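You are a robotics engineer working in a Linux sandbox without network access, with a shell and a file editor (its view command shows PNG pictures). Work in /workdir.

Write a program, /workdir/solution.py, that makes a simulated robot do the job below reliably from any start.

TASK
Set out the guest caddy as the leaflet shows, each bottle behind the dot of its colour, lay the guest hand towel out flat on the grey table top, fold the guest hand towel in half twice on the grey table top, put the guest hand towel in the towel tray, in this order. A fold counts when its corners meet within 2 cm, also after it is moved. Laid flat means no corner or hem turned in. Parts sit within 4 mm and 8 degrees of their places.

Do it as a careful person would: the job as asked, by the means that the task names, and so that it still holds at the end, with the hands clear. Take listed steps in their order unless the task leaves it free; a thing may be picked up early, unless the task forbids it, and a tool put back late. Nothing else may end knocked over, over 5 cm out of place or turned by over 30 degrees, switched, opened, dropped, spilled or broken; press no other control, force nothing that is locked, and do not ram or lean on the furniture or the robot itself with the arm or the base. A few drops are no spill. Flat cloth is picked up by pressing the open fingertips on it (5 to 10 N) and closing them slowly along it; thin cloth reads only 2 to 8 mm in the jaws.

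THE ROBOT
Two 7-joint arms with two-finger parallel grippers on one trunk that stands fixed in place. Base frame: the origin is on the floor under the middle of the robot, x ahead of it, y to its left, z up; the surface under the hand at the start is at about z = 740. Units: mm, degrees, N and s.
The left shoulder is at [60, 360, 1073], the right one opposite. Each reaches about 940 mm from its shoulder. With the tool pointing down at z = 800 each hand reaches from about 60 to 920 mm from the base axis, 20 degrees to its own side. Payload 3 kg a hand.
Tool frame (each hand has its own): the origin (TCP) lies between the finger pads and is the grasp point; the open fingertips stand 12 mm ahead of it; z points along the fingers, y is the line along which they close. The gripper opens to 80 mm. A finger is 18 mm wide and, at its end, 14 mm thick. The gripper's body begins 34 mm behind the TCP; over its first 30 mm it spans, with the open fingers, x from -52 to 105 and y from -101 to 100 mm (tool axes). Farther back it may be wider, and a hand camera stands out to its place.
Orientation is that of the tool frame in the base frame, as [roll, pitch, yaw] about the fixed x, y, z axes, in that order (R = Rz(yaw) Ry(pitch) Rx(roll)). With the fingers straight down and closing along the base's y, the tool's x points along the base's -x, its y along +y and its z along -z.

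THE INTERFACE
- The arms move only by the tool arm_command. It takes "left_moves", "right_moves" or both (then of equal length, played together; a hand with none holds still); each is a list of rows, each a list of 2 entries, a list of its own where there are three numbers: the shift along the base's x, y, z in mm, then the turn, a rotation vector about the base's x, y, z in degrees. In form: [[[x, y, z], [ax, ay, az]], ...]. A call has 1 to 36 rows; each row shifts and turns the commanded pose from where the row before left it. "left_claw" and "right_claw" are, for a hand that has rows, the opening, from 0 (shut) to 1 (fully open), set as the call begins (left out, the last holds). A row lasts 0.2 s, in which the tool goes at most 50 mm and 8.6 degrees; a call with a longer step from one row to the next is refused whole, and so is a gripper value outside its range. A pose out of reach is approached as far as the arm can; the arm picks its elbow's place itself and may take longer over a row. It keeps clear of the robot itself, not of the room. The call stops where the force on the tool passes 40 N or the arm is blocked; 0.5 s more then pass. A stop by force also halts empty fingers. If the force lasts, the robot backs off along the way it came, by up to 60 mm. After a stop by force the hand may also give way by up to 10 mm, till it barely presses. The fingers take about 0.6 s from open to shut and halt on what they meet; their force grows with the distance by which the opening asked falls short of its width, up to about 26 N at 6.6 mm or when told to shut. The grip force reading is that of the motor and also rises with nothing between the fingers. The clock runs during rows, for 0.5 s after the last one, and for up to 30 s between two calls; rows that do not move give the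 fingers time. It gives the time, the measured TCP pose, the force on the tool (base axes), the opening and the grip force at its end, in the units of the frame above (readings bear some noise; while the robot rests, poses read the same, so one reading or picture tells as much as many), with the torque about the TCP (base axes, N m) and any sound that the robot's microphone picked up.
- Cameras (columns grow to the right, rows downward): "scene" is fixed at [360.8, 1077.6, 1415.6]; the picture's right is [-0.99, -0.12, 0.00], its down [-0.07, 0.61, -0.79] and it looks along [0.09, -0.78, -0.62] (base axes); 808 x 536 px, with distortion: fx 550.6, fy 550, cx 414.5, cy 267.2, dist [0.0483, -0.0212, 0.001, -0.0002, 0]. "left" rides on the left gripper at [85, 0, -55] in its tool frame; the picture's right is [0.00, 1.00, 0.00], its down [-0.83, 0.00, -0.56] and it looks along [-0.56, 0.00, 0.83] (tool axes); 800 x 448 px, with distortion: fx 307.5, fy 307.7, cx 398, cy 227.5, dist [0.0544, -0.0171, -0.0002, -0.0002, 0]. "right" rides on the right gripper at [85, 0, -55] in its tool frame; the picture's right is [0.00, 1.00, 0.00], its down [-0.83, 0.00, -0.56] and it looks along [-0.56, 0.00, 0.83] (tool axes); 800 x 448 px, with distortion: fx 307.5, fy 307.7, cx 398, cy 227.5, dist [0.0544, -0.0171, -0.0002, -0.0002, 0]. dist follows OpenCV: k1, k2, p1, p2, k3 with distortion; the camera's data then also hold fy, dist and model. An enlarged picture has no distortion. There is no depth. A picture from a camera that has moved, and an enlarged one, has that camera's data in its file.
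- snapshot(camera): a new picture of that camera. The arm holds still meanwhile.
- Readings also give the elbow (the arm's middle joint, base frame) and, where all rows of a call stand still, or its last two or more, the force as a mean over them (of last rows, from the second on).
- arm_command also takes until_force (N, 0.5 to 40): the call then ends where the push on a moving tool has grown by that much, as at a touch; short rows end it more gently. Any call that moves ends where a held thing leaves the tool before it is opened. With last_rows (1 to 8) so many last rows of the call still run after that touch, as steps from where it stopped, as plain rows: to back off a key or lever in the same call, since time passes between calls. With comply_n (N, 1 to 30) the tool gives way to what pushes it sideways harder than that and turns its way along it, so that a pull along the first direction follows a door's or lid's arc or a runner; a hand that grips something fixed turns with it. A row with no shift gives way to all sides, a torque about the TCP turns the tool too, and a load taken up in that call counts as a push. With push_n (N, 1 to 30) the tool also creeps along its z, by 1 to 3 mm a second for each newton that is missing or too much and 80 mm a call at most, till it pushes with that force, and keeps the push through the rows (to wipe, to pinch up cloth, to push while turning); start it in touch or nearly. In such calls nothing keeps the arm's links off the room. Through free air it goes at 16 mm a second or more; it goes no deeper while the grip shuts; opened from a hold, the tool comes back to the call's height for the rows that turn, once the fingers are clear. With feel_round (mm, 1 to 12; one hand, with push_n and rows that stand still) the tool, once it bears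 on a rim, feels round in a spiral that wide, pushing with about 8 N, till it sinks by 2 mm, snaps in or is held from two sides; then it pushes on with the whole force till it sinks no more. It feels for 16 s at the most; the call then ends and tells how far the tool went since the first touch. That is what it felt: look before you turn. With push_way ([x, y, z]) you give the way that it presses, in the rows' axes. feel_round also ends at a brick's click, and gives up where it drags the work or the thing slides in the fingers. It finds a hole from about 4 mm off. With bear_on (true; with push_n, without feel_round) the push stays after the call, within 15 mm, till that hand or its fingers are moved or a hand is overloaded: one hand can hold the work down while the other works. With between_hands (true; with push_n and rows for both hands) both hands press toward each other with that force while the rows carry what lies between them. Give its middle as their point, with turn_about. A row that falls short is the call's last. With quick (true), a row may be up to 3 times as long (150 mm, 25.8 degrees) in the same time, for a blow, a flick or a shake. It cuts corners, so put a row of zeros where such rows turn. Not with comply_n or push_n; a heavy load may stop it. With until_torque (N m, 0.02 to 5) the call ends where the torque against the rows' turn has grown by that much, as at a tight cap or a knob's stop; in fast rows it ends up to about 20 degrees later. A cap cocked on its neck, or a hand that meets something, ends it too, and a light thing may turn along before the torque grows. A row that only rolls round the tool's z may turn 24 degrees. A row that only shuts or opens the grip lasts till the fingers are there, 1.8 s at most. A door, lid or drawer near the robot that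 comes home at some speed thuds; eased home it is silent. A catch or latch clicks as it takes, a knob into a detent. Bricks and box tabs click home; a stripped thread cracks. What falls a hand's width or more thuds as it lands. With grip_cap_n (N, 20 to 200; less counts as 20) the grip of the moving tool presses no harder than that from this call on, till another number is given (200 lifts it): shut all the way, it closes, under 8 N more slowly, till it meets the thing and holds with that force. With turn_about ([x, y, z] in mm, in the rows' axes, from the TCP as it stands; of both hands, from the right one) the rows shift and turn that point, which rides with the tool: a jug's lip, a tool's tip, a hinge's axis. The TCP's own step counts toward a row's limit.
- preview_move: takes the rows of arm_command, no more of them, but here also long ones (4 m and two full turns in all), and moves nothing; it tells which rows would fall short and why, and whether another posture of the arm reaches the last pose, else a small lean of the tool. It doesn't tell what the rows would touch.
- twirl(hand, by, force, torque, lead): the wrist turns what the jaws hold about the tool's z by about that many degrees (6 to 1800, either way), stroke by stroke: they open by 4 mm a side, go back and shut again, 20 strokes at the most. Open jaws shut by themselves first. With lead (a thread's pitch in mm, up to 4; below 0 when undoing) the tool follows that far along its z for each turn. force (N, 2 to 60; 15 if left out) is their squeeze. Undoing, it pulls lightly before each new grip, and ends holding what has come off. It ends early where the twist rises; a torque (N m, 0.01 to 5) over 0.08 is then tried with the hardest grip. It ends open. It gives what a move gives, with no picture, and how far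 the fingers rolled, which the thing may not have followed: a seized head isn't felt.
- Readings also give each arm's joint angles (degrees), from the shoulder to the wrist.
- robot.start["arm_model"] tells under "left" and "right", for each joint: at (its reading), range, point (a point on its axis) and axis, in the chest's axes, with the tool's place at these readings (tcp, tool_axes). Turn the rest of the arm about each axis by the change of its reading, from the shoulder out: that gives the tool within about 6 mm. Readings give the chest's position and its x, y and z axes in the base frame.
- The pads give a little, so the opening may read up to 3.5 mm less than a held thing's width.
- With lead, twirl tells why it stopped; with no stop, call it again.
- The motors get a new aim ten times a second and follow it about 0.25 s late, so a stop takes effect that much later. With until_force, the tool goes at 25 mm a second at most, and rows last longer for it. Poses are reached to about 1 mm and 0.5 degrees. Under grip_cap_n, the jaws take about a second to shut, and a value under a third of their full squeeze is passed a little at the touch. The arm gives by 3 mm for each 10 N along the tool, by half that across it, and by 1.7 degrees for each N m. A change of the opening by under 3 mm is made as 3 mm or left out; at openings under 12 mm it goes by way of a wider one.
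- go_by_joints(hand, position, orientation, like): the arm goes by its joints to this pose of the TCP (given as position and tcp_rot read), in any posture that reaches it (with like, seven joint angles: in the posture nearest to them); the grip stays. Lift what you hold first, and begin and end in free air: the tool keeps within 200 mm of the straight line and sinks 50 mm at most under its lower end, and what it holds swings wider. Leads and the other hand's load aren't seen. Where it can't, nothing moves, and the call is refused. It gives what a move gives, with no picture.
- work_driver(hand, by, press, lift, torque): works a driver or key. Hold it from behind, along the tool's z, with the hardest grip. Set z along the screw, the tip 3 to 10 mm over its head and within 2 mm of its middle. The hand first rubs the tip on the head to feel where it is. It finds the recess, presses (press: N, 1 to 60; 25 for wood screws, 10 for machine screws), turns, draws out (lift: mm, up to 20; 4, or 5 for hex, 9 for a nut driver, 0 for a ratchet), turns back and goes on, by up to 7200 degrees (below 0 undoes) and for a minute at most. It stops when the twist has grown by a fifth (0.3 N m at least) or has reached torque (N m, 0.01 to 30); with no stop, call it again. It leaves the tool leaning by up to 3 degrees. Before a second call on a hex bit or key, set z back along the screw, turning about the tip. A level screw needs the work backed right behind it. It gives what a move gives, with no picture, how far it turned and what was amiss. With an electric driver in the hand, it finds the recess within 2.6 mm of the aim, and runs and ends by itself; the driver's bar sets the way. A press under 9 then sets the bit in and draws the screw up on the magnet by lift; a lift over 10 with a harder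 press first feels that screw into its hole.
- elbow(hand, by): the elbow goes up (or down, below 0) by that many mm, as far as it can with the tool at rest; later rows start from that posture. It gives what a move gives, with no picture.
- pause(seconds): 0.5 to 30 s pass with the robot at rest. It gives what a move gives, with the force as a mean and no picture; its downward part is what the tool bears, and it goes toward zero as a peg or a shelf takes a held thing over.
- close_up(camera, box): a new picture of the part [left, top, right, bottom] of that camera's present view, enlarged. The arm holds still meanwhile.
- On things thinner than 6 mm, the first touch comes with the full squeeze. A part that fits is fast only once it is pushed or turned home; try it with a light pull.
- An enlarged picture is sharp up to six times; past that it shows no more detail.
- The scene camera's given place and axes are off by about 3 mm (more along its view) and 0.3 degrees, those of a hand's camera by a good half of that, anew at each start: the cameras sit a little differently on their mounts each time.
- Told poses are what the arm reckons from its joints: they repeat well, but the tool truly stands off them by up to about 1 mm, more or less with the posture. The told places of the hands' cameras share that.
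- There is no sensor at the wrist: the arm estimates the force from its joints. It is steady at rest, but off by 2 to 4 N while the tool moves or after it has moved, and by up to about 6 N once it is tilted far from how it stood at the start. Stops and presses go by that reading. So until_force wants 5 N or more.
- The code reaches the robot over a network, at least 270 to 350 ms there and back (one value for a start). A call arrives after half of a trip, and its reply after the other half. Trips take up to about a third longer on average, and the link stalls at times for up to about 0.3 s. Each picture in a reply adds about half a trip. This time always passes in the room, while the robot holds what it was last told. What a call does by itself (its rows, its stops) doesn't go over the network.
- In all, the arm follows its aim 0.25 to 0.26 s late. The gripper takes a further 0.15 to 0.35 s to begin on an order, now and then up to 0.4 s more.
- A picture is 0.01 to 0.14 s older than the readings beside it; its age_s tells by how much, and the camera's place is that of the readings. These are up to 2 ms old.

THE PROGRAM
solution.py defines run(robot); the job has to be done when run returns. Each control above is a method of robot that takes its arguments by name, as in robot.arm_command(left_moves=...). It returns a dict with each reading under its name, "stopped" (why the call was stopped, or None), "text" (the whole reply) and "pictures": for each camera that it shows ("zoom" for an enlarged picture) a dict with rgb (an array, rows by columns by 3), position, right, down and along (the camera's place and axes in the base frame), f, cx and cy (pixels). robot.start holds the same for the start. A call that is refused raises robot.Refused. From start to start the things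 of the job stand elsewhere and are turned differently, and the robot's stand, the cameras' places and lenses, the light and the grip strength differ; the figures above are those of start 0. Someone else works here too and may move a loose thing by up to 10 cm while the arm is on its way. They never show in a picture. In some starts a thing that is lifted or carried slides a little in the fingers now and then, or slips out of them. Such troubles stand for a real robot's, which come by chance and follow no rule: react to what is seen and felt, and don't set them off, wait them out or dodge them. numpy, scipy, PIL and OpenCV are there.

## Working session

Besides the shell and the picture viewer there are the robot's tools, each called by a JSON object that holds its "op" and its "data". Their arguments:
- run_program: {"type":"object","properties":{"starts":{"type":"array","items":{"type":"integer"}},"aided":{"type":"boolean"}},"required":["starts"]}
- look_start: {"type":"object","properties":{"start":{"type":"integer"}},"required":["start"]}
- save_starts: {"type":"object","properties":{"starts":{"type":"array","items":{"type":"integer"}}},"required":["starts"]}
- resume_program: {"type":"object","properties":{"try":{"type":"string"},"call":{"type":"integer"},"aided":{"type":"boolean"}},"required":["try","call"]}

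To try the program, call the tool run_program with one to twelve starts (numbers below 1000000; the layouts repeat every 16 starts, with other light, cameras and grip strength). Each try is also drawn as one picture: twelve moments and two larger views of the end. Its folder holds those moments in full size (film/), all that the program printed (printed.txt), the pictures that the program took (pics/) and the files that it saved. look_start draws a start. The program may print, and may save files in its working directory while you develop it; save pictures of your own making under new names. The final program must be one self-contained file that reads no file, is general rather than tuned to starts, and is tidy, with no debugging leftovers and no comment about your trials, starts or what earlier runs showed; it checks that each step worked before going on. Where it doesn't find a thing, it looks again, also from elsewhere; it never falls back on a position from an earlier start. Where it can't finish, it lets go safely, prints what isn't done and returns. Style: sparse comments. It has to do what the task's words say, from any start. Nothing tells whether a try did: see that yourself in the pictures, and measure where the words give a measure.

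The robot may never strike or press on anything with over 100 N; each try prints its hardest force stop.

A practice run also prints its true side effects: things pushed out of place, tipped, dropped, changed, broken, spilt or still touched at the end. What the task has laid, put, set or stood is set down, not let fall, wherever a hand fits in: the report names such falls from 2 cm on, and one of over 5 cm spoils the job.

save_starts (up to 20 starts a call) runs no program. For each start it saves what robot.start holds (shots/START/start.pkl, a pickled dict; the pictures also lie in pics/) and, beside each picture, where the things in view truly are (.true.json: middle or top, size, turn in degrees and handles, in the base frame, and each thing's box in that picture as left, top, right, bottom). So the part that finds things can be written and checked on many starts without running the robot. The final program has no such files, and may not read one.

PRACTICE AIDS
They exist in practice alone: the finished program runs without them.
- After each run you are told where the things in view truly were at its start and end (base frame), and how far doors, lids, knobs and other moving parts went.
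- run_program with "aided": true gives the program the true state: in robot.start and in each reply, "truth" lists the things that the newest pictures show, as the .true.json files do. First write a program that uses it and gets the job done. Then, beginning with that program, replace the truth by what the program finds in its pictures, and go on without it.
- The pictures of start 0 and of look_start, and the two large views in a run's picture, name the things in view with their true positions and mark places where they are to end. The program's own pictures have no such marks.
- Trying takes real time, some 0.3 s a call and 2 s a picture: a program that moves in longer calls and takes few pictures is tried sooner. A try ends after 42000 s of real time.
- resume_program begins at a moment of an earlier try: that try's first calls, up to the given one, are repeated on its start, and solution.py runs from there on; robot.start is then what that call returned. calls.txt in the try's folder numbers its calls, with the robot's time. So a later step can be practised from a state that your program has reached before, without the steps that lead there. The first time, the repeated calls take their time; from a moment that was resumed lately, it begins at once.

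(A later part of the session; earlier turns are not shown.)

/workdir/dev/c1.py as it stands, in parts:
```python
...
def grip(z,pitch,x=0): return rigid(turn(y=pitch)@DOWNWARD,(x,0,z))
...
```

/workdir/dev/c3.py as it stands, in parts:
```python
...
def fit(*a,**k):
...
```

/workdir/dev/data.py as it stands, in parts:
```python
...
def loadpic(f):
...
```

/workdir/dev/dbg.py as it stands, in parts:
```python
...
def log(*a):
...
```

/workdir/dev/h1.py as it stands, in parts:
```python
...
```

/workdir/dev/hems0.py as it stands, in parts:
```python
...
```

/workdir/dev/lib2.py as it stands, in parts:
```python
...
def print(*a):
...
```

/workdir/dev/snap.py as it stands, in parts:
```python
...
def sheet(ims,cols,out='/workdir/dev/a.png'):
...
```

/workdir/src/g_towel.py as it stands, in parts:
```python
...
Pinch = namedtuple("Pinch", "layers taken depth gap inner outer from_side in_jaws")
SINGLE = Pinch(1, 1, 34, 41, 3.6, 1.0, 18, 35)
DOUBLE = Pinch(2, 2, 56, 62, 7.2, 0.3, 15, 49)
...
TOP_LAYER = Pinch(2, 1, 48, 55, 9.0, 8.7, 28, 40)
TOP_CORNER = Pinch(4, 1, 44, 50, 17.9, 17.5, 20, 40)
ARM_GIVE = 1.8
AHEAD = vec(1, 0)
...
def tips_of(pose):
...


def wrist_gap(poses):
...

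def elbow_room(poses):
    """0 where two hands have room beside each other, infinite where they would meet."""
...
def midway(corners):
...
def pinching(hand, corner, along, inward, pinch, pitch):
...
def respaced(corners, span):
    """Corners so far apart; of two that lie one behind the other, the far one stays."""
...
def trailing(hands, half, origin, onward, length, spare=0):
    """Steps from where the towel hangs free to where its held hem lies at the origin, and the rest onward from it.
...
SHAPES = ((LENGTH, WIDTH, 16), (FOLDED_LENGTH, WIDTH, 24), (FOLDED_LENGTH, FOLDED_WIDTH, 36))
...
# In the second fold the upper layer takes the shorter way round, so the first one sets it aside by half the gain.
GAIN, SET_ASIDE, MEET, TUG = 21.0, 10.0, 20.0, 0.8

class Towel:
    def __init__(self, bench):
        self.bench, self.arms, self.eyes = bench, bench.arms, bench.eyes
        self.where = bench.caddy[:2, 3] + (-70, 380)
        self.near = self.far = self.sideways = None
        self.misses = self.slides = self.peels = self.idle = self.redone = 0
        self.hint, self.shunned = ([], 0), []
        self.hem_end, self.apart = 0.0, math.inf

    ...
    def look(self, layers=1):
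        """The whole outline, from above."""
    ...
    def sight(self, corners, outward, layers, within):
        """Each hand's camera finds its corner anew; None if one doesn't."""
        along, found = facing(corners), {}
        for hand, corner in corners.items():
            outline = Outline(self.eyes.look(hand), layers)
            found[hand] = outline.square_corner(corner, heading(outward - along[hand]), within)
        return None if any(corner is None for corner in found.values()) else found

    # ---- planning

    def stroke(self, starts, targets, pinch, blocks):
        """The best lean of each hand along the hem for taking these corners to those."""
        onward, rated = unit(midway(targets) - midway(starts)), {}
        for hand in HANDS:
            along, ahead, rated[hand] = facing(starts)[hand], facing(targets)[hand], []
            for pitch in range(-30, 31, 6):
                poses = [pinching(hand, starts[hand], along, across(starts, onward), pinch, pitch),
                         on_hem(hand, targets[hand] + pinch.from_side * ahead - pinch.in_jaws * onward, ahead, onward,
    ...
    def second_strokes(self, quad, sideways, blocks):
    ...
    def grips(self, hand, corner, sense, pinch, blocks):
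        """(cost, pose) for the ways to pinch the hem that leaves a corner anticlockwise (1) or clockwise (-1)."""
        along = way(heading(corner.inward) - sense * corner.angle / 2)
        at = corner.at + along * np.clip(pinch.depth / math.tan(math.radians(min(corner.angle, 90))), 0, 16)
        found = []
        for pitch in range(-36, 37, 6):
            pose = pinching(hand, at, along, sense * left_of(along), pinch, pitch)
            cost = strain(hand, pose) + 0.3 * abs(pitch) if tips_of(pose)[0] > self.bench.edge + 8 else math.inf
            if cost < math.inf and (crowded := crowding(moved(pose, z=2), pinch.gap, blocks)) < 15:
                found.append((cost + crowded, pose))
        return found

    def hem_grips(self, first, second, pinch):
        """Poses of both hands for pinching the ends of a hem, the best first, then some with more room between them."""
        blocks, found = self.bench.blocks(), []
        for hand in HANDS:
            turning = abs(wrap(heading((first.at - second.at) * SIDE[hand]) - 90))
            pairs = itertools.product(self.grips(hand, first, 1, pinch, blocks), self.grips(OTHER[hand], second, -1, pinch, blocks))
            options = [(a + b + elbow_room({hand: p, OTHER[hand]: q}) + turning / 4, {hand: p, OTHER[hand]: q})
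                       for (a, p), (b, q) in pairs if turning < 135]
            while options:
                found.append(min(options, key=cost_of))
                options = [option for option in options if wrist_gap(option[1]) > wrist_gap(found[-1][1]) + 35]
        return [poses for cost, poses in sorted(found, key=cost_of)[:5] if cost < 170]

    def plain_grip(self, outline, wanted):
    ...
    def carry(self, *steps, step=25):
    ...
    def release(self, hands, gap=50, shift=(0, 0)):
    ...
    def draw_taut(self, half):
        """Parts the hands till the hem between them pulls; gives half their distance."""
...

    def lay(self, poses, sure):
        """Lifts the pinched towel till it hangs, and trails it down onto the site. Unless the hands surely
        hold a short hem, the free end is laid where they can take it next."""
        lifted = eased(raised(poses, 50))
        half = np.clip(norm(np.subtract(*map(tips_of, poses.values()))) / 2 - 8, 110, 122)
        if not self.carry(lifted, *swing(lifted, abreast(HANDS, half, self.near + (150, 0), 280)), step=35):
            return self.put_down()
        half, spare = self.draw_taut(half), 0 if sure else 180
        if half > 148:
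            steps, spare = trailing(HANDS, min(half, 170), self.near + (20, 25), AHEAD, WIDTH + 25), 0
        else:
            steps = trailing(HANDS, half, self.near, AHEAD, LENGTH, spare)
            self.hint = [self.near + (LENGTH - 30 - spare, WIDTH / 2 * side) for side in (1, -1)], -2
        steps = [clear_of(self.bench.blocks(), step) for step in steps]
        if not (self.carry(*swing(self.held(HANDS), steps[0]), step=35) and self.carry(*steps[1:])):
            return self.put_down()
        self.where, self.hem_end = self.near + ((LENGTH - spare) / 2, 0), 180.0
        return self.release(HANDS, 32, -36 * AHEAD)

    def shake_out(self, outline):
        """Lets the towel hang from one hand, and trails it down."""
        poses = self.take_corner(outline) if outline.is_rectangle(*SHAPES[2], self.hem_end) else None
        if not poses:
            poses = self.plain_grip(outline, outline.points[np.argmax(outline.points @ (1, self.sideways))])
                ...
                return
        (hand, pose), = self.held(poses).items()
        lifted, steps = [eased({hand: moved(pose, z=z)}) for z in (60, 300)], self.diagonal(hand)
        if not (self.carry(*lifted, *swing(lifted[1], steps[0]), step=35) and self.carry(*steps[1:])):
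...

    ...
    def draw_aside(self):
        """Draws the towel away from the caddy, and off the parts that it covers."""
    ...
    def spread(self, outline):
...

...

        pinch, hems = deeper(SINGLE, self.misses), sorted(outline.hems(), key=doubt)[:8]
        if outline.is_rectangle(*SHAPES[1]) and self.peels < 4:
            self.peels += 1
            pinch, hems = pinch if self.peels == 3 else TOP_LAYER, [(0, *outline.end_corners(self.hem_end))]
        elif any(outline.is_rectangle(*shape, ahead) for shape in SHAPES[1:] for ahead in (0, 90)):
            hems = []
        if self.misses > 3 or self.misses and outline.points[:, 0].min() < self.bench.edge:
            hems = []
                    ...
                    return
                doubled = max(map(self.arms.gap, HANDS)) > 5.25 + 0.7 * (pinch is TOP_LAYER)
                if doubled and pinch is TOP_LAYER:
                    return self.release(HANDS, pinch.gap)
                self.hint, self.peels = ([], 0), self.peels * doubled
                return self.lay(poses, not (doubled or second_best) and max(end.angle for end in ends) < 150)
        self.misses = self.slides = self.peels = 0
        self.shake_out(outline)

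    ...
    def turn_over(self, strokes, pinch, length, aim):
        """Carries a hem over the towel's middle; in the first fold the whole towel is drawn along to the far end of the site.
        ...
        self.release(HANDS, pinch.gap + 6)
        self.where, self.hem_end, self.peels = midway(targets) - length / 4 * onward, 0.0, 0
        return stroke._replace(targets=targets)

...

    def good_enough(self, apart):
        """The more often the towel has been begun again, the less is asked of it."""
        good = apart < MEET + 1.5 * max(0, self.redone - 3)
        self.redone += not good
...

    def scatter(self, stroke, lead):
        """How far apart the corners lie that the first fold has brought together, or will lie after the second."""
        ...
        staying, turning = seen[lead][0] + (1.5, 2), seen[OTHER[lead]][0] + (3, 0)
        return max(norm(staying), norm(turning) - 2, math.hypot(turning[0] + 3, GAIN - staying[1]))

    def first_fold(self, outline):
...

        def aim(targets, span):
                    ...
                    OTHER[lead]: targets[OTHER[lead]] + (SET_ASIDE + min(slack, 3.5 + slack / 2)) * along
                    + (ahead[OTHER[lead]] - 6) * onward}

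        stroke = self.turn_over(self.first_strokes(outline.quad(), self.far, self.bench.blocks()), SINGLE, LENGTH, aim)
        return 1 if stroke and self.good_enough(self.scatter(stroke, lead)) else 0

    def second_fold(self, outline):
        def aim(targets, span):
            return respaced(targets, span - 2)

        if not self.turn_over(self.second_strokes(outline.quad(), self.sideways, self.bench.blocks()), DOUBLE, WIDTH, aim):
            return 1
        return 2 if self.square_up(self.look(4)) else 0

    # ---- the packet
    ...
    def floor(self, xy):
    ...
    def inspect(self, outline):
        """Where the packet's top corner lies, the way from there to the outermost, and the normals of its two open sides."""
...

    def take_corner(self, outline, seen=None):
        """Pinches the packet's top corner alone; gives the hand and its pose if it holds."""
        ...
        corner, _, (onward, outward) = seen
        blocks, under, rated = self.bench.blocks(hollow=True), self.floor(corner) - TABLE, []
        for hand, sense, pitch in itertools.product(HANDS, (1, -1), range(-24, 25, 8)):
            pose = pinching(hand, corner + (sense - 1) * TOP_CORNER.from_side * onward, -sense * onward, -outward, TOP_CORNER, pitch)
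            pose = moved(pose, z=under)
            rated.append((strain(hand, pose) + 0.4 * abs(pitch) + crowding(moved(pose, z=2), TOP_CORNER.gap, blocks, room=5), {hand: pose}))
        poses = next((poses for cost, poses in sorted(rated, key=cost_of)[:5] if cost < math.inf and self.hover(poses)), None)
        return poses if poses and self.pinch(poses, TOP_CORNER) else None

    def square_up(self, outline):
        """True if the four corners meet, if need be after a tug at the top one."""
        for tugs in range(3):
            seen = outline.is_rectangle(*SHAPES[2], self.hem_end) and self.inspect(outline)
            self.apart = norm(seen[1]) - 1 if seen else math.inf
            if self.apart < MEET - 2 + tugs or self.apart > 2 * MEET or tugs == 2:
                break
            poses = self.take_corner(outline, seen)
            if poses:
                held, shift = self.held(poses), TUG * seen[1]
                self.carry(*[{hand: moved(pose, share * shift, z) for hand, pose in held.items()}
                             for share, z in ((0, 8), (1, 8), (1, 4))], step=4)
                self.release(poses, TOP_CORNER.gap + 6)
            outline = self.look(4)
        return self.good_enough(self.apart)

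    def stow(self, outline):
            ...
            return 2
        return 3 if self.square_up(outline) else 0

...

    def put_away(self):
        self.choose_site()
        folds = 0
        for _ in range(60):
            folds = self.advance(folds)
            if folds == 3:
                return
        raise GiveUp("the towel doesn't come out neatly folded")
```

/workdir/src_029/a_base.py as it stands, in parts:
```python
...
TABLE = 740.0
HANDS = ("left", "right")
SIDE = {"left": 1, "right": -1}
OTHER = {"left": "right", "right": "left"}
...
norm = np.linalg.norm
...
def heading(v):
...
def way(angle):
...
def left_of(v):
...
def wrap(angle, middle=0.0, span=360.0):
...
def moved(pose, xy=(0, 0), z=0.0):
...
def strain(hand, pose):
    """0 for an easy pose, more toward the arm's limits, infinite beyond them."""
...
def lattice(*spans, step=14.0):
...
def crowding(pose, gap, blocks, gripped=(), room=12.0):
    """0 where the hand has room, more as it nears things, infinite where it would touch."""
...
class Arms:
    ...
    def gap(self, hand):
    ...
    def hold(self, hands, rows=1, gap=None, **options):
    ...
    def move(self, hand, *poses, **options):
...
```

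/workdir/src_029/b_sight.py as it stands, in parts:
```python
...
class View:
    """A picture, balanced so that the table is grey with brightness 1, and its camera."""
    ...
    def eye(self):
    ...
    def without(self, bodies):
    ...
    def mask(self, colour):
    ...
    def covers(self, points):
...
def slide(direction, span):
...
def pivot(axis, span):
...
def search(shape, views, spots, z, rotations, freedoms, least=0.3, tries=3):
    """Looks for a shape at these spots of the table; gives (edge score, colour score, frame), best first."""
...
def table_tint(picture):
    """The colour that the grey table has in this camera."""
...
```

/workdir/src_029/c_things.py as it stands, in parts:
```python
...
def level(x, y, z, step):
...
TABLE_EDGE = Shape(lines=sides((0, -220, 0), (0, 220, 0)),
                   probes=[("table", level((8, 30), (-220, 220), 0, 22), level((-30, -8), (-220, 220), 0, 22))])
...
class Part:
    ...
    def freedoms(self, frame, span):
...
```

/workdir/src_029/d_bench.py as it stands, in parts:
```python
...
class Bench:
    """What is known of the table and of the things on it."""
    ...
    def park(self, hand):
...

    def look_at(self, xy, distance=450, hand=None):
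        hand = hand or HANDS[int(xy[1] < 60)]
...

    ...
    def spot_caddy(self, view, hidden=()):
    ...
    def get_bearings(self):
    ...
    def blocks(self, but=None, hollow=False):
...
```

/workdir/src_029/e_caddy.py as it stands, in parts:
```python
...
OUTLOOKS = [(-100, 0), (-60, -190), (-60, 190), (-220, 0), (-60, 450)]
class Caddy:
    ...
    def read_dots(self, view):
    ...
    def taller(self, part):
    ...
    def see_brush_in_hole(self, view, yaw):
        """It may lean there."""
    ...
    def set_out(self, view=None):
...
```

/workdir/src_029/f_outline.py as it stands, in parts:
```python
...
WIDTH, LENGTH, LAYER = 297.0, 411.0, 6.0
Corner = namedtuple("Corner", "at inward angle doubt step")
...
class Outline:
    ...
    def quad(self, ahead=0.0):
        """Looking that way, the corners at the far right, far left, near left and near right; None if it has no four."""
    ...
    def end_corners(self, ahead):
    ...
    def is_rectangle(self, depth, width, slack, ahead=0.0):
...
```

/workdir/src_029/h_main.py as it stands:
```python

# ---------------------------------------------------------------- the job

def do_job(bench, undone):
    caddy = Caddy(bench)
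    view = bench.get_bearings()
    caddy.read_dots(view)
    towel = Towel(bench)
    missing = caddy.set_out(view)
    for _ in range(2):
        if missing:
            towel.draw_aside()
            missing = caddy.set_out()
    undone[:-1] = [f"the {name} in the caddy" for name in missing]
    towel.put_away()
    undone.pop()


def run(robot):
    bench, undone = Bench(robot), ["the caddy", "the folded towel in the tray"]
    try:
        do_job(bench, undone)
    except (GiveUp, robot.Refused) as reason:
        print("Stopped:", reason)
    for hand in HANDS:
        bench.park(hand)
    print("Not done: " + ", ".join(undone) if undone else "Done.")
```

```bash
cd /workdir; cp -r src src_030; cat > /tmp/e1.py <<'E'
import re
def sub(f,a,b):
    s=open(f).read(); assert s.count(a)==1,(f,a,s.count(a)); open(f,'w').write(s.replace(a,b))
g='/workdir/src/g_towel.py'
sub(g,"TOP_CORNER = Pinch(4, 1, 44, 50, 17.9, 17.5, 20, 40)","TOP_CORNER = Pinch(4, 1, 44, 50, 18.4, 19.6, 20, 40)")
sub(g,'''        along = way(heading(corner.inward) - sense * corner.angle / 2)
        at = corner.at + along * np.clip(pinch.depth / math.tan(math.radians(min(corner.angle, 90))), 0, 16)
        found = []
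        for pitch in range(-36, 37, 6):
            pose = pinching(hand, at, along, sense * left_of(along), pinch, pitch)
            cost = strain(hand, pose) + 0.3 * abs(pitch) if tips_of(pose)[0] > self.bench.edge + 8 else math.inf
            if cost < math.inf and (crowded := crowding(moved(pose, z=2), pinch.gap, blocks)) < 15:
                found.append((cost + crowded, pose))
        return found
''','''        hem, found = heading(corner.inward) - sense * corner.angle / 2, []
        side = pinch.from_side + np.clip(pinch.depth / math.tan(math.radians(min(corner.angle, 90))), 0, 16)
        for skew, pitch in itertools.product((0, -14, 16, -26, 32), range(-36, 37, 6)):
            if pitch == -36 and found and min(map(cost_of, found)) < 15 + abs(skew):
                break
            along = way(hem - sense * skew)
            at = corner.at + (side - 0.5 * skew) * way(hem) - pinch.from_side * along
            pose = pinching(hand, at, along, sense * left_of(along), pinch, pitch)
            cost = strain(hand, pose) + 0.3 * abs(pitch) + abs(skew) if tips_of(pose)[0] > self.bench.edge + 8 else math.inf
            if cost < math.inf and (crowded := crowding(moved(pose, z=2), pinch.gap, blocks)) < 15:
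                found.append((cost + crowded, pose))
        return found
''')
sub(g,'''            turning = abs(wrap(heading((first.at - second.at) * SIDE[hand]) - 90))
            pairs = itertools.product(self.grips(hand, first, 1, pinch, blocks), self.grips(OTHER[hand], second, -1, pinch, blocks))
            options = [(a + b + elbow_room({hand: p, OTHER[hand]: q}) + turning / 4, {hand: p, OTHER[hand]: q})
                       for (a, p), (b, q) in pairs if turning < 135]
            while options:
                found.append(min(options, key=cost_of))
                options = [option for option in options if wrist_gap(option[1]) > wrist_gap(found[-1][1]) + 35]
        return [poses for cost, poses in sorted(found, key=cost_of)[:5] if cost < 170]
''','''            turning = wrap(heading((first.at - second.at) * SIDE[hand]) - 90)
            if abs(turning) > 135:
                continue
            untwisted = ([grip for grip in self.grips(h, *end, pinch, blocks) if abs(grip[1][3] + 90 * SIDE[h] - turning) < 120]
                         for h, end in ((hand, (first, 1)), (OTHER[hand], (second, -1))))
            options = [(a + b + elbow_room({hand: p, OTHER[hand]: q}) + abs(turning) / 4, {hand: p, OTHER[hand]: q})
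                       for (a, p), (b, q) in itertools.product(*untwisted)]
            while options:
                found.append(min(options, key=cost_of))
                options = [option for option in options if wrist_gap(option[1]) > wrist_gap(found[-1][1]) + 35]
        return [poses for cost, poses in sorted(found, key=cost_of)[:5] if cost < 170]

    def crosswise_site(self):
        """Where to lay a long hem so that both hands can then take the short one on the right."""
        for shift in sorted(lattice((20, 100), (50, 130), step=40), key=norm):
            near = self.near + shift
            ends = [Corner(near + (x, -190), way(inward), 90.0, 0.0, 0) for x, inward in ((0, 45), (WIDTH, 135))]
            if self.hem_grips(*ends, SINGLE):
                return near
        return self.near + (60, 70)
''')
sub(g,'''    def lay(self, poses, sure):
        """Lifts the pinched towel till it hangs, and trails it down onto the site. Unless the hands surely
        hold a short hem, the free end is laid where they can take it next."""
''','''    def lay(self, poses, doubled):
        """Lifts the pinched towel till it hangs, and trails it down onto the site.
        If the hands hold it doubled, the free end is laid where they can take it next."""
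''')
sub(g,'''        half, spare = self.draw_taut(half), 0 if sure else 180
        if half > 148:
            steps, spare = trailing(HANDS, min(half, 170), self.near + (20, 25), AHEAD, WIDTH + 25), 0
        else:
            steps = trailing(HANDS, half, self.near, AHEAD, LENGTH, spare)
            self.hint = [self.near + (LENGTH - 30 - spare, WIDTH / 2 * side) for side in (1, -1)], -2
''','''        half, spare = self.draw_taut(half), 100 * doubled
        if half > 148:
            origin, length = self.crosswise_site(), WIDTH
            steps = trailing(HANDS, min(half, 170), origin, AHEAD, WIDTH + 25)
        else:
            origin, length = self.near, LENGTH - spare
            steps = trailing(HANDS, half, origin, AHEAD, LENGTH, spare)
            self.hint = [origin + (length - 30, WIDTH / 2 * side) for side in (1, -1)], -2
''')
sub(g,"self.where, self.hem_end = self.near + ((LENGTH - spare) / 2, 0), 180.0","self.where, self.hem_end = origin + (length / 2, 0), 180.0")
sub(g,"poses = self.take_corner(outline) if outline.is_rectangle(*SHAPES[2], self.hem_end) else None",
      "poses = self.packet and outline.is_rectangle(*SHAPES[2], self.hem_end) and self.take_corner(outline)")
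sub(g,'''        (hand, pose), = self.held(poses).items()
        lifted, steps''','''        (hand, pose), self.packet = *self.held(poses).items(), False
        lifted, steps''')
sub(g,'''        if outline.is_rectangle(*SHAPES[1]) and self.peels < 4:
            self.peels += 1
            pinch, hems = pinch if self.peels == 3 else TOP_LAYER, [(0, *outline.end_corners(self.hem_end))]
        elif any(outline.is_rectangle(*shape, ahead) for shape in SHAPES[1:] for ahead in (0, 90)):
            hems = []
''','''        if outline.is_rectangle(*SHAPES[1]) and self.peels < 2:
            pinch, hems = TOP_LAYER._replace(outer=TOP_LAYER.outer + 1 + 2 * self.peels), [(0, *outline.end_corners(self.hem_end))]
            self.peels += 1
        elif self.packet or any(outline.is_rectangle(*SHAPES[1], ahead) for ahead in (0, 90)):
            hems = []
''')
sub(g,'''                doubled = max(map(self.arms.gap, HANDS)) > 5.25 + 0.7 * (pinch is TOP_LAYER)
                if doubled and pinch is TOP_LAYER:
                    return self.release(HANDS, pinch.gap)
                self.hint, self.peels = ([], 0), self.peels * doubled
                return self.lay(poses, not (doubled or second_best) and max(end.angle for end in ends) < 150)
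''','''                doubled = max(map(self.arms.gap, HANDS)) > 4.85 + 0.7 * pinch.layers
                if doubled and pinch.layers > 1:
                    return self.release(HANDS, pinch.gap)
                self.hint, self.peels = ([], 0), self.peels * doubled
                return self.lay(poses, doubled)
''')
sub(g,"self.hem_end, self.apart = 0.0, math.inf","self.hem_end, self.packet = 0.0, False\n        self.set_aside, self.lowest, self.apart = SET_ASIDE, None, [math.inf] * 3")
sub(g,"self.where, self.hem_end, self.peels = midway(targets) - length / 4 * onward, 0.0, 0",
      "self.where, self.hem_end, self.peels, self.packet = midway(targets) - length / 4 * onward, 0.0, 0, pinch.layers > 1")
sub(g,'''    def good_enough(self, apart):
        """The more often the towel has been begun again, the less is asked of it."""
''','''    def good_enough(self, stage, apart):
        """The more often the towel has been begun again, the less is asked of it."""
        self.apart[stage] = apart
''')
sub(g,'''        return max(norm(staying), norm(turning) - 2,''','''        self.set_aside = staying[1]
        return max(norm(staying), norm(turning) - 2,''')
sub(g,"(ahead[OTHER[lead]] - 6) * onward","(ahead[OTHER[lead]] - 10) * onward")
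sub(g,"self.good_enough(self.scatter(stroke, lead))","self.good_enough(0, self.scatter(stroke, lead))")
sub(g,'''            return respaced(targets, span - 2)

        if not self.turn_over(self.second_strokes(outline.quad(), self.sideways, self.bench.blocks()), DOUBLE, WIDTH, aim):
            return 1
        return 2 if self.square_up(self.look(4)) else 0
''','''            # Carrying the packet will shift its upper half toward the hem end.
            return {hand: corner - (4, 5 * self.sideways) for hand, corner in respaced(targets, span - 2).items()}

        stroke = self.turn_over(self.second_strokes(outline.quad(), self.sideways, self.bench.blocks()), DOUBLE, WIDTH, aim)
        if not stroke:
            return 1
        self.lowest = max(stroke.targets.values(), key=lambda corner: corner[0]) - (0, self.set_aside * self.sideways)
        return 2 if self.good_enough(1, self.square_up(self.look(4))) else 0
''')
sub(g,'''        """True if the four corners meet, if need be after a tug at the top one."""
        for tugs in range(3):
            seen = outline.is_rectangle(*SHAPES[2], self.hem_end) and self.inspect(outline)
            self.apart = norm(seen[1]) - 1 if seen else math.inf
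            if self.apart < MEET - 2 + tugs or self.apart > 2 * MEET or tugs == 2:
                break
            poses = self.take_corner(outline, seen)
            if poses:
                held, shift = self.held(poses), TUG * seen[1]
                self.carry(*[{hand: moved(pose, share * shift, z) for hand, pose in held.items()}
                             for share, z in ((0, 8), (1, 8), (1, 4))], step=4)
                self.release(poses, TOP_CORNER.gap + 6)
            outline = self.look(4)
        return self.good_enough(self.apart)
''','''        """How far apart the four corners lie, if need be after a tug at the top one."""
        lift = 0.0
        for tugs in range(4):
            seen = outline.is_rectangle(*SHAPES[2], self.hem_end) and self.inspect(outline)
            apart = norm(seen[1]) - 1 if seen else math.inf
            if apart < min(MEET, MEET - 2 + 2 * tugs) or apart > 2 * MEET or tugs == 3:
                return apart
            poses = self.take_corner(outline, seen, lift)
            lift += 1.5 if poses else -2
            if poses:
                held, shift = self.held(poses), TUG * seen[1]
                self.carry(*[{hand: moved(pose, share * shift, z) for hand, pose in held.items()}
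                             for share, z in ((0, 8), (1, 8), (1, 4))], step=4)
                self.release(poses, TOP_CORNER.gap + 6)
            outline = self.look(4)
''')
sub(g,"def take_corner(self, outline, seen=None):","def take_corner(self, outline, seen=None, lift=-1.5):")
sub(g,'''        blocks, under, rated = self.bench.blocks(hollow=True), self.floor(corner) - TABLE, []
''','''        blocks, under, rated = self.bench.blocks(hollow=True), self.floor(corner) - TABLE, []
        pinch = TOP_CORNER._replace(outer=TOP_CORNER.outer + lift)
''')
sub(g,'''            pose = pinching(hand, corner + (sense - 1) * TOP_CORNER.from_side * onward, -sense * onward, -outward, TOP_CORNER, pitch)
''','''            pose = pinching(hand, corner + (sense - 1) * pinch.from_side * onward, -sense * onward, -outward, pinch, pitch)
''')
sub(g,"crowding(moved(pose, z=2), TOP_CORNER.gap, blocks, room=5)","crowding(moved(pose, z=2), pinch.gap, blocks, room=5)")
sub(g,"return poses if poses and self.pinch(poses, TOP_CORNER) else None","return poses if poses and self.pinch(poses, pinch) else None")
sub(g,"return 3 if self.square_up(outline) else 0","return 3 if self.good_enough(2, self.square_up(outline)) else 0")
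sub(g,"GAIN, SET_ASIDE, MEET, TUG = 21.0, 10.0, 20.0, 0.8","GAIN, SET_ASIDE, MEET, TUG = 21.0, 10.0, 20.0, 0.9")
sub(g,'''            if folds == 3:
                return
''','''            if folds == 3:
                return max(self.apart) < MEET
''')
sub(g,'''    def put_away(self):
''','''    def put_away(self):
        """True if the corners met at each stage."""
''')
c='/workdir/src/e_caddy.py'
sub(c,'''    # ---- planning
''','''    def still_home(self, part, view):
        if part is self.brush:
            return self.see_brush_in_hole(view, 0.0) is not None
        frame, score = fit(part.shape, part.frame, [view.without(self.taller(part))], part.freedoms(part.frame, 4))
        return score > 0.25 and norm((frame - part.frame)[:2, 3]) < 7

    def look_over(self):
        """Notes the parts that no view shows in their places any more."""
        doubted = [part for part in self.parts if part.home]
        for shift in OUTLOOKS[:4]:
            if doubted:
                view = self.bench.look_at(self.bench.caddy[:2, 3] + shift, 400)
                self.bench.spot_caddy(view)
                doubted = [part for part in doubted if not self.still_home(part, view)]
        for part in doubted:
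            part.frame, part.home, part.strayed = None, False, True
        return doubted

    # ---- planning
''')
b='/workdir/src/d_bench.py'
sub(b,'''    def look_at(self''','''    def clear_hands(self):
        """Sets down whatever is still held, and takes both hands away."""
        arms = self.arms
        for hand in HANDS:
            if 1.2 < arms.gap(hand) < 75 and arms.now[hand + "_grip_force"] > 8:
                pose = arms.pose(hand)
                arms.move(hand, moved(pose, z=TABLE + 22 - pose[2]), step=10, until_force=7)
                arms.hold([hand], 3, gap=arms.gap(hand) + 20)
        for hand in HANDS:
            self.park(hand)

    def look_at(self''')
open('/workdir/src/h_main.py','w').write('''

# ---------------------------------------------------------------- the job

def do_job(bench, undone):
    caddy = Caddy(bench)
    view = bench.get_bearings()
    caddy.read_dots(view)
    towel = Towel(bench)
    undone["caddy"] = caddy.set_out(view)
    for _ in range(2):
        if undone["caddy"]:
            towel.draw_aside()
            undone["caddy"] = caddy.set_out()
    undone["towel"] = [] if towel.put_away() else ["its corners meeting within 2 cm"]
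    if caddy.look_over():
        undone["caddy"] = caddy.set_out()


def run(robot):
    bench = Bench(robot)
    undone = {"caddy": [part.name for part in bench.parts], "towel": ["folding it and putting it in the tray"]}
    try:
        do_job(bench, undone)
    except Exception as reason:
        print("Stopped:", reason)
    bench.clear_hands()
    print("\\n".join(f"Not done, {job}: {', '.join(what)}" for job, what in undone.items() if what) or "Done.")
''')
E
python /tmp/e1.py; cd dev; python h1.py | grep -A1 "^1" | cut -c1-260; timeout 400 python hems0.py | cut -c1-200; cat c3.py w7t.py
```

```text
126 [[448, 145], [541, 188], [555, 268], [309, 320]]
   4.7 [([552, 267], 86, 179), ([304, 320], 87, -19)] [[27, 55], [7, 2]] [[[528, 274, 757, -210, -12, 4], [326, 315, 757, 24, 12, 2]], [[530, 272, 758, -210, -22, 9], [326, 315, 757, 24, 12, 2]]]
--
112 [[486, 194], [562, 259], [553, 345], [307, 329]]
   4.7 [([555, 345], 84, -162), ([308, 329], 89, -5)] [[24, 999], [7, 4]] [[[529, 343, 757, -191, -12, 0], [329, 329, 757, 39, 11, 6]], [[532, 343, 758, -191, -24, 2], [329, 329, 757, 39, 11, 6]]]
--
123 [[636, 106], [627, -191], [384, -180], [396, 112]]
   2.3 [([627, -193], 86, 133), ([636, 106], 91, -136)] [[999, 0], [0, 51]] [[[623, 88, 755, -90, -3, 0], [614, -173, 755, 90, -3, 0]], [[623, 90, 756, -90, -3, -6], [614, -174, 756, 90, -3, 6]]]
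--
115 [[717, 43], [419, 34], [422, 422], [689, 445]]
   3.2 [([421, 33], 97, 44), ([719, 42], 88, 141)] [[0, 0], [27, 25]] []
--
124 [[673, 1], [385, 0], [412, 404], [645, 375]]
   3.4 [([379, -1], 87, 45), ([671, 1], 86, 134)] [[0, 0], [11, 11]] []
0 hem [553, 345] [307, 329] grips 2 [[5, 55], [7, 4]] near [364, 286] far [200, 320] side [[100], [100, 130, 160, 190]] 0.08
1 hem [714, 187] [489, 79] grips 2 [[0, 27], [0, 0]] near [424, 14] far [200, 360] side [[100, 130, 160, 190], [100, 130, 160, 190]] 0.09
2 hem [595, 107] [361, 25] grips 4 [[0, 1], [0, 0]] near [374, -10] far [200, 400] side [[100, 130, 160, 190], [100, 130, 160, 190]] 0.15
3 hem [583, 159] [339, 221] grips 5 [[5, 2], [2, 4]] near [404, 218] far [200, 280] side [[100, 130], [100, 130, 160]] 0.16
4 hem [673, -50] [507, 121] grips 2 [[11, 0], [0, 8]] near [424, 46] far [200, 360] side [[100, 130, 160, 190], [100, 130, 160, 190]] 0.1
5 hem [655, -57] [412, -122] grips 2 [[6, 10], [1, 0]] near [400, -226] far [200, 300] side [[100, 130, 160, 190], [100, 130]] 0.09
6 hem [660, 98] [413, 118] grips 3 [[1, 4], [0, 0]] near [416, 22] far [200, 360] side [[100, 130, 160, 190], [100, 130, 160, 190]] 0.14
7 hem [643, 267] [400, 240] grips 2 [[3, 999], [0, 0]] near [358, 58] far [200, 340] side [[100, 130, 160, 190], [100, 130, 160]] 0.13
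8 hem [606, 247] [369, 194] grips 0 [[999, 999], [0, 0]] near [350, 16] far [200, 300] side [[100, 130, 160, 190], [100, 130, 160]] 0.11
9 hem [619, 90] [368, 39] grips 5 [[0, 0], [0, 0]] near [366, 38] far [200, 400] side [[100, 130, 160, 190], [100, 130, 160, 190]] 0.2
10 hem [666, 76] [423, 66] grips 3 [[0, 2], [0, 0]] near [424, -2] far [200, 360] side [[100, 130, 160, 190], [100, 130, 160, 190]] 0.14
11 hem [682, 71] [441, 39] grips 3 [[0, 4], [0, 0]] near [382, -44] far [200, 400] side [[100, 130, 160, 190], [100, 130, 160, 190]] 0.16
12 hem [591, 258] [350, 191] grips 3 [[0, 11], [0, 0]] near [364, 178] far [200, 300] side [[100, 130, 160], [100, 130, 160]] 0.13
13 hem [526, 203] [281, 246] grips 0 [[4, 0], [999, 999]] near [216, 34] far [200, 340] side [[100, 130, 160, 190], [130]] 0.12
14 hem [555, 268] [309, 320] grips 3 [[7, 27], [17, 7]] near [370, 236] far [200, 300] side [[100, 130], [100, 130, 160]] 0.08
15 hem [640, 127] [397, 107] grips 3 [[0, 4], [0, 0]] near [366, 40] far [200, 400] side [[100, 130, 160, 190], [100, 130, 160, 190]] 0.14
NAMES={'green bottle':'guest shampoo bottle','yellow bottle':'guest conditioner bottle','pink bottle':'guest lotion bottle','beaker':'guest beaker','toothbrush':'guest toothbrush','soap dish':'guest soap dish','soap':'guest soap'}
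SPY=None
def short(a):
    if isinstance(a,Part): return a.name
    if isinstance(a,Plan): return f'Plan({a.cost:.0f} {a.hand} {a.pick.round()} {a.place.round()})'
    if isinstance(a,np.ndarray) and a.shape==(4,4): return f'F{a[:3,3]}{Rotation.from_matrix(a[:3,:3]).as_euler("xyz",degrees=True)}'
    if isinstance(a,(View,Shape)): return '.'
    if isinstance(a,(list,tuple)): return '['+' '.join(map(short,a[:4]))+']'
    if isinstance(a,(float,np.floating)): return f'{a:.2f}'
    return str(a)
def tr(n):
    t=SPY.truth.get(NAMES.get(n,n)); return t and f"T{t['centre'][:2]} z{t['foot_top_z'][0]} tilt{t['tilt']} yaw{t['yaw']}"+('' if NAMES.get(n,n) in SPY.seen else '?')
LAST=[]
_fit=fit
def fit(*a,**k):
    r=_fit(*a,**k); LAST.append(round(r[1],2)); return r
def trace(cls,name,extra=lambda s,*a:'',args=True):
    f=getattr(cls,name)
    def g(s,*a,**k):
        n=len(LAST); t0=time.process_time(); r=f(s,*a,**k); dt=time.process_time()-t0
        log(SPY.n,SPY.t,name,*(short(x) for x in a if args or isinstance(x,Part)),'->',short(r),LAST[n:][:5] or '',extra(s,*a),f'cpu{dt:.0f}' if dt>2 else ''); return r
    setattr(cls,name,g)
def err(s,p,*a):
    t=SPY.truth.get(NAMES[p.name]); return 'None '+str(tr(p.name)) if p.frame is None or not t else f'err{p.middle()-t["centre"]}'
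def trace_caddy():
    trace(Caddy,'detect',err); trace(Caddy,'recover',err); trace(Caddy,'carrying_height',args=False); trace(Caddy,'see_brush_in_hole',lambda s,*a:tr('toothbrush')); trace(Caddy,'plan'); trace(Caddy,'pick',lambda s,p,pl:f'gap {s.arms.gap(pl.hand)} {tr(p.name)}',False)
    trace(Caddy,'gauge',lambda s,p,h,held,v:f'from {short(held)} gap {s.arms.gap(h)} {tr(p.name)}',False); trace(Caddy,'gauge_brush',args=False); trace(Caddy,'lower',args=False)
    trace(Caddy,'is_home',lambda s,p,v:f'{tr(p.name)} seat{s.seat(p)[:2,3]} caddy{s.bench.caddy[:2,3]} {tr("guest caddy")}'); trace(Caddy,'set_down',args=False); trace(Caddy,'set_out')
    trace(Bench,'get_bearings',lambda s:f'{short(s.caddy)} {short(s.leaflet)} {short(s.tray)} {s.edge}')
    f=Caddy.refit
    def refit(s,p,v,**k):
        r=f(s,p,v,**k)
        if not r or v.eye[2]<1100: log(SPY.n,'  refit',p.name,r,LAST[-1],err(s,p))
        return r
    Caddy.refit=refit
    f2=Bench.spot_caddy
    def sc(s,*a):
        n=len(LAST); r=f2(s,*a); t=SPY.truth.get('guest caddy')
        if len(LAST)>n+1 or LAST[-1]<.6: log(SPY.n,'  spot_caddy',r,LAST[n:],t and s.caddy is not None and s.caddy[:2,3]-t['centre'][:2])
        return r
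    Bench.spot_caddy=sc
_tr=Towel.transfer
def transfer(T,o,m,d):
    r=_tr(T,o,m,d); X=way(T.hem_end); R.poly=m+np.array([(103,-76),(103,76),(-103,76),(-103,-76)])@np.array([X,left_of(X)]); return r
Towel.transfer=transfer
Towel.scatter=lambda s,st,l:5
K=[0]
def gauge(s,*a):
    K[0]+=1; return vec(-2,-22+8*(K[0]%2==0)),vec(1,1)
Towel.gauge=gauge
Bench.find_tray=lambda s:0
LIMIT=560
_so=Towel.shake_out
def shake_out(s,o): _so(s,o); R.poly=level_quad(s.near+(20,0),330)
Towel.shake_out=shake_out
```

```bash
cd /workdir; python - <<'E'
import glob,re
E=[288,388,338,288,388,388,388,338,338,338,388,338,288,188,238,338]
n=0
for f in sorted(glob.glob('runs/0[23]*_start*/log.txt')):
    s=int(re.search(r'start(\d+)',f)[1]); m=re.search(r'choose_site.*edge (\d+)',open(f).read())
    if m:
        n+=1
        if abs(int(m[1])-E[s%16])>5: print(f,m[1],E[s%16])
print(n)
E
grep -n -A6 "TABLE_EDGE" src/c_things.py; grep -n -B1 -A75 "^class Shape" src/b_sight.py; cd dev; python - <<'E'
from snap import *
sheet([cv2.resize(loadpic(f'/workdir/runs/030_start114/pics/000_{h}.png')['rgb'],None,fx=.8,fy=.8) for h in ('left','right')],2)
E
```

```text
runs/020_start5/log.txt 380 388
runs/022_start5/log.txt 380 388
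runs/027_start17/log.txt 474 388
runs/029_start101/log.txt 365 388
runs/030_start114/log.txt 178 338
84
39:TABLE_EDGE = Shape(lines=sides((0, -220, 0), (0, 220, 0)),
40-                   probes=[("table", level((8, 30), (-220, 220), 0, 22), level((-30, -8), (-220, 220), 0, 22))])
41-
42-TRAY = Shape(bodies=[np.vstack([ring(14, z, (131, 96)) for z in (0, 35)])],
43-             probes=[("wood", np.vstack([level((-120, 120), (-84, 84), 10, 45), ring(10, 30, (128, 93), count=16)]),
44-                      np.array([(x, y, 17) for x, y in lattice((-168, 168), (-133, 133), step=34)
45-                                if abs(x) > 160 or abs(y) > 125]))])
139-
140:class Shape:
141-    """How a thing looks: convex bodies give its outline, lines on its top are always seen, bands round
142-    its z axis from their side. Probes are (colour, points that have it, points that don't); it may have
143-    others for when it has fallen over."""
144-
145-    def __init__(self, bodies=(), lines=(), bands=(), probes=(), fallen=None):
146-        self.bodies, self.lines, self.bands, self.probes, self.fallen = bodies, lines, bands, probes, fallen or probes
147-
148-    def probes_for(self, rotation):
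149-        return self.probes if stands(rotation) else self.fallen
150-
151-    def edges(self, view, frame):
152-        eye = carry(np.linalg.inv(frame), view.eye)
153-        found = [spaced(view, frame, line) for line in self.lines]
154-        for band in self.bands:
155-            points, pixels, normals = spaced(view, frame, band)
156-            facing = (unit(points[:, :2]) * unit(eye - points)[:, :2]).sum(1) > 0.12
157-            found.append((points[facing], pixels[facing], normals[facing]))
158-        shadows = [np.float32(view.pixels(carry(frame, body))) for body in self.bodies]
159-        hulls = [cv2.convexHull(shadow, returnPoints=False).ravel() for shadow in shadows]
160-        for i, (body, hull) in enumerate(zip(self.bodies, hulls)):
161-            points, pixels, normals = spaced(view, frame, body[np.append(hull, hull[0])])
162-            others = [shadows[k][hulls[k]] for k in range(len(hulls)) if k != i]
163-            outer = np.array([all(cv2.pointPolygonTest(o, tuple(p), True) < -0.1 for o in others) for p in pixels])
164-            found.append((points[outer], pixels[outer], normals[outer]))
165-        points, pixels, normals = map(np.vstack, zip(*found))
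166-        seen = view.open[view.index(pixels)] > 0
167-        return carry(frame, points[seen]), pixels[seen], normals[seen], seen.mean()
168-
169-    def likeness(self, view, rotation, origins):
170-        """From 0 to 1, how well the colours agree for the shape at each origin."""
171-        total, probes = 0, self.probes_for(rotation)
172-        for colour, inside, outside in probes:
173-            have, lack = (view.shows(colour, origins[:, None] + p @ rotation.T).mean(1) for p in (inside, outside))
174-            total = total + have - lack
175-        return total / len(probes)
176-
177-    def matches(self, view, frame):
178-        return float(self.likeness(view, frame[:3, :3], frame[None, :3, 3])[0])
179-
180-
181-def slide(direction, span):
182-    return vec(direction, 0, 0, 0), span
183-
184-
185-def pivot(axis, span):
186-    return vec(0, 0, 0, axis), span
187-
188-
189-def on_table(span, angle=0.0):
190-    return [slide((1, 0, 0), span), slide((0, 1, 0), span)] + [pivot((0, 0, 1), angle)] * bool(angle)
191-
192-
193-def fit(shape, frame, views, freedoms, about=None):
194-    """Moves the frame within its freedoms till the shape's edges lie on those of the pictures.
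195-    Gives the frame and a score from 0 to 1."""
196-    twists, spans = np.array([f[0] for f in freedoms]), vec([f[1] for f in freedoms])
197-    about = frame[:3, 3].copy() if about is None else about
198-
199-    def motion(amounts):
200-        twist = amounts @ twists
201-        rotation = turn(*twist[3:])
202-        return rigid(rotation, about + twist[:3] - rotation @ about)
203-
204-    score, total = 0.0, np.zeros(len(spans))
205-    for coarse, span in ((1, 0), (4, 0), (0, 3.0), (0, 2.0), (0, 1.5), (0, 1.5)):
206-        nudges = [motion(total + 0.1 * e) @ np.linalg.inv(motion(total)) for e in np.eye(len(spans))]
207-        sights = []
208-        for view in views:
209-            points, pixels, normals, _ = shape.edges(view, motion(total) @ frame)
210-            if len(points) >= 10:
211-                drift = np.stack([view.pixels(carry(nudge, points)) - pixels for nudge in nudges]) * 10
212-                sights.append((view, pixels, normals, drift))
213-        if not sights:
214-            return frame, 0.0
215-        across = np.vstack([(drift * normals).sum(-1).T for _, _, normals, drift in sights])
```

View /workdir/dev/a.png

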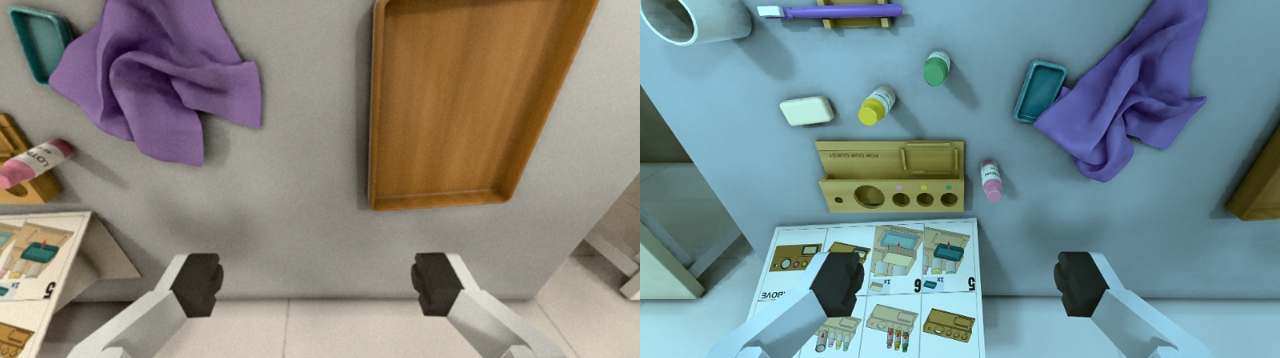

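```bash
cd /workdir; sed -n 1,138p src/b_sight.py | grep -n -E "table|def " | head -40; sed -n '/^def search/,/^def looking/p' src/b_sight.py; cd dev; cat > edge1.py <<'E'
from snap import *
ims=[]
for run,s in (('030',114),('027',17),('029',101)):
    d=f'/workdir/runs/{run}_start{s}'
    fs=sorted(glob.glob(d+'/pics/*.png')); fs=[f for f in fs if 'scene' not in f][:4]
    for f in fs[1:4]:
        h='left' if 'left' in f else 'right'; p=loadpic(f); v=View(p,table_tint(loadpic(f'{d}/pics/000_{h}.png')))
        im=p['rgb'].copy(); m=v.mask('table')>0; im[m]=im[m]*.6+np.array([0,100,0])
        y=v.eye[1]
        found=search(TABLE_EDGE,[v],lattice((120,560),(y,y),step=4),TABLE,[np.eye(3)],[slide((1,0,0),6),pivot((0,0,1),2)],least=0.4,tries=3)
        print(run,s,f[-14:],[(round(a,2),round(b,2),round(c[0,3]),v.covers(carry(c, level((-25, -25), (-200, 200), 0, 100)))) for a,b,c in found])
        ims.append(cv2.resize(im,None,fx=.55,fy=.55))
sheet(ims,3)
E
python edge1.py
```

```text
3:# Hue, its tolerance and least saturation, in the plane (log R/G, log B/G) with the table at 0.
11:    """A picture, balanced so that the table is grey with brightness 1, and its camera."""
13:    def __init__(self, picture, tint=np.float32(1), shift=(0, 0, 0)):
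31:    def eye(self):
34:    def pixels(self, points):
41:    def onto(self, pixels, z):
48:    def index(self, pixels):
53:    def hide(self, points):
59:    def without(self, bodies):
66:    def mask(self, colour):
68:            if colour == "table":
87:    def shows(self, colour, points):
91:    def covers(self, points):
94:    def edginess(self, pixels, normals):
106:    def edge_near(self, pixels, normals, span):
123:def ring(radius, z, half=(0, 0), middle=(0, 0), count=32):
129:def spaced(view, frame, line, spacing=4.0):
def search(shape, views, spots, z, rotations, freedoms, least=0.3, tries=3):
    """Looks for a shape at these spots of the table; gives (edge score, colour score, frame), best first."""
    origins, guesses = at_height(spots, z), []
    for rotation in rotations:
        colour, inside, _ = shape.probes_for(rotation)[0]
        seeds = origins[:, None] + inside[::len(inside) // 5] @ rotation.T
        near = origins[sum(view.shows(colour, seeds).sum(1) for view in views) > 1]
        likeness = sum(shape.likeness(view, rotation, near) for view in views)
        guesses += [(likeness[i], near[i], rotation) for i in np.argsort(-likeness)[:150] if likeness[i] > least]
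    found, tried = [], []
    for _, origin, rotation in sorted(guesses, key=lambda guess: -guess[0]):
        if len(tried) < tries and all(norm(origin - other) > 14 for other in tried):
            tried.append(origin)
            frame, score = fit(shape, rigid(rotation, origin), views, freedoms)
            found.append((score, sum(shape.matches(view, frame) for view in views), frame))
    return sorted(found, key=lambda f: -f[0] - 0.5 * f[1])


def box(x, y, z):
    return lattice(x, y, z, step=1000)


def sides(*corners):
    return [np.array(pair, float) for pair in zip(corners, corners[1:])]


PADS = Shape(lines=[np.array(line) * (1, side, 1) for side in (1, -1) for line in (
    [(9, 41.5, 9.55), (9, 48, 9.55)], [(9, 49.6, 8), (9, 49.6, -4)], [(7, 48.7, -5.35), (-7, 48.7, -5.35)],
    [(-9, 48, -5.2), (-9, 41.5, -5.2)], [(-9, 40.35, -4), (-9, 40.35, 0)])])
PADS_BIAS = vec(-0.15, -0.6, 0.5)


def table_tint(picture):
    """The colour that the grey table has in this camera."""
    pixels = lattice((8, 790), (8, 296), step=5).astype(int)
    x = View(picture).onto(pixels, TABLE)[:, 0]
    pixels = pixels[np.abs(x - 510) <= max(110, np.percentile(np.abs(x - 510), 15))]
    rgb = cv2.blur(picture["rgb"], (5, 5))[pixels[:, 1], pixels[:, 0]] + 3.0
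    chroma, mode = np.log(rgb[:, ::2] / rgb[:, 1:2]), np.zeros(2)
    for width in (0.16, 0.1, 0.06, 0.04, 0.03, 0.03):
        away = norm(chroma - mode, axis=1)
        mode = np.median(chroma[away <= max(width, np.percentile(away, 3))], 0)
    return np.float32(np.exp([mode[0], 0, mode[1]]))


def looking(target, distance, yaw, slant):
030 114 /000_right.png []
030 114 /005_right.png [(0.0, 0.64, 212, np.False_)]
030 114 /007_right.png [(0.73, 0.48, 179, np.True_)]
027 17 /000_right.png [(0.43, 0.64, 478, np.False_), (0.0, 0.4, 464, np.False_)]
027 17 /005_right.png [(0.87, 1.0, 393, np.False_), (0.87, 1.0, 393, np.False_), (0.0, 0.5, 372, np.False_)]
027 17 s/006_left.png [(0.54, 0.45, 377, np.True_)]
029 101 /000_right.png [(0.65, 0.76, 366, np.True_), (0.64, 0.43, 385, np.True_)]
029 101 /006_right.png [(0.83, 0.95, 388, np.False_), (0.0, 0.5, 364, np.False_)]
029 101 s/007_left.png []
```

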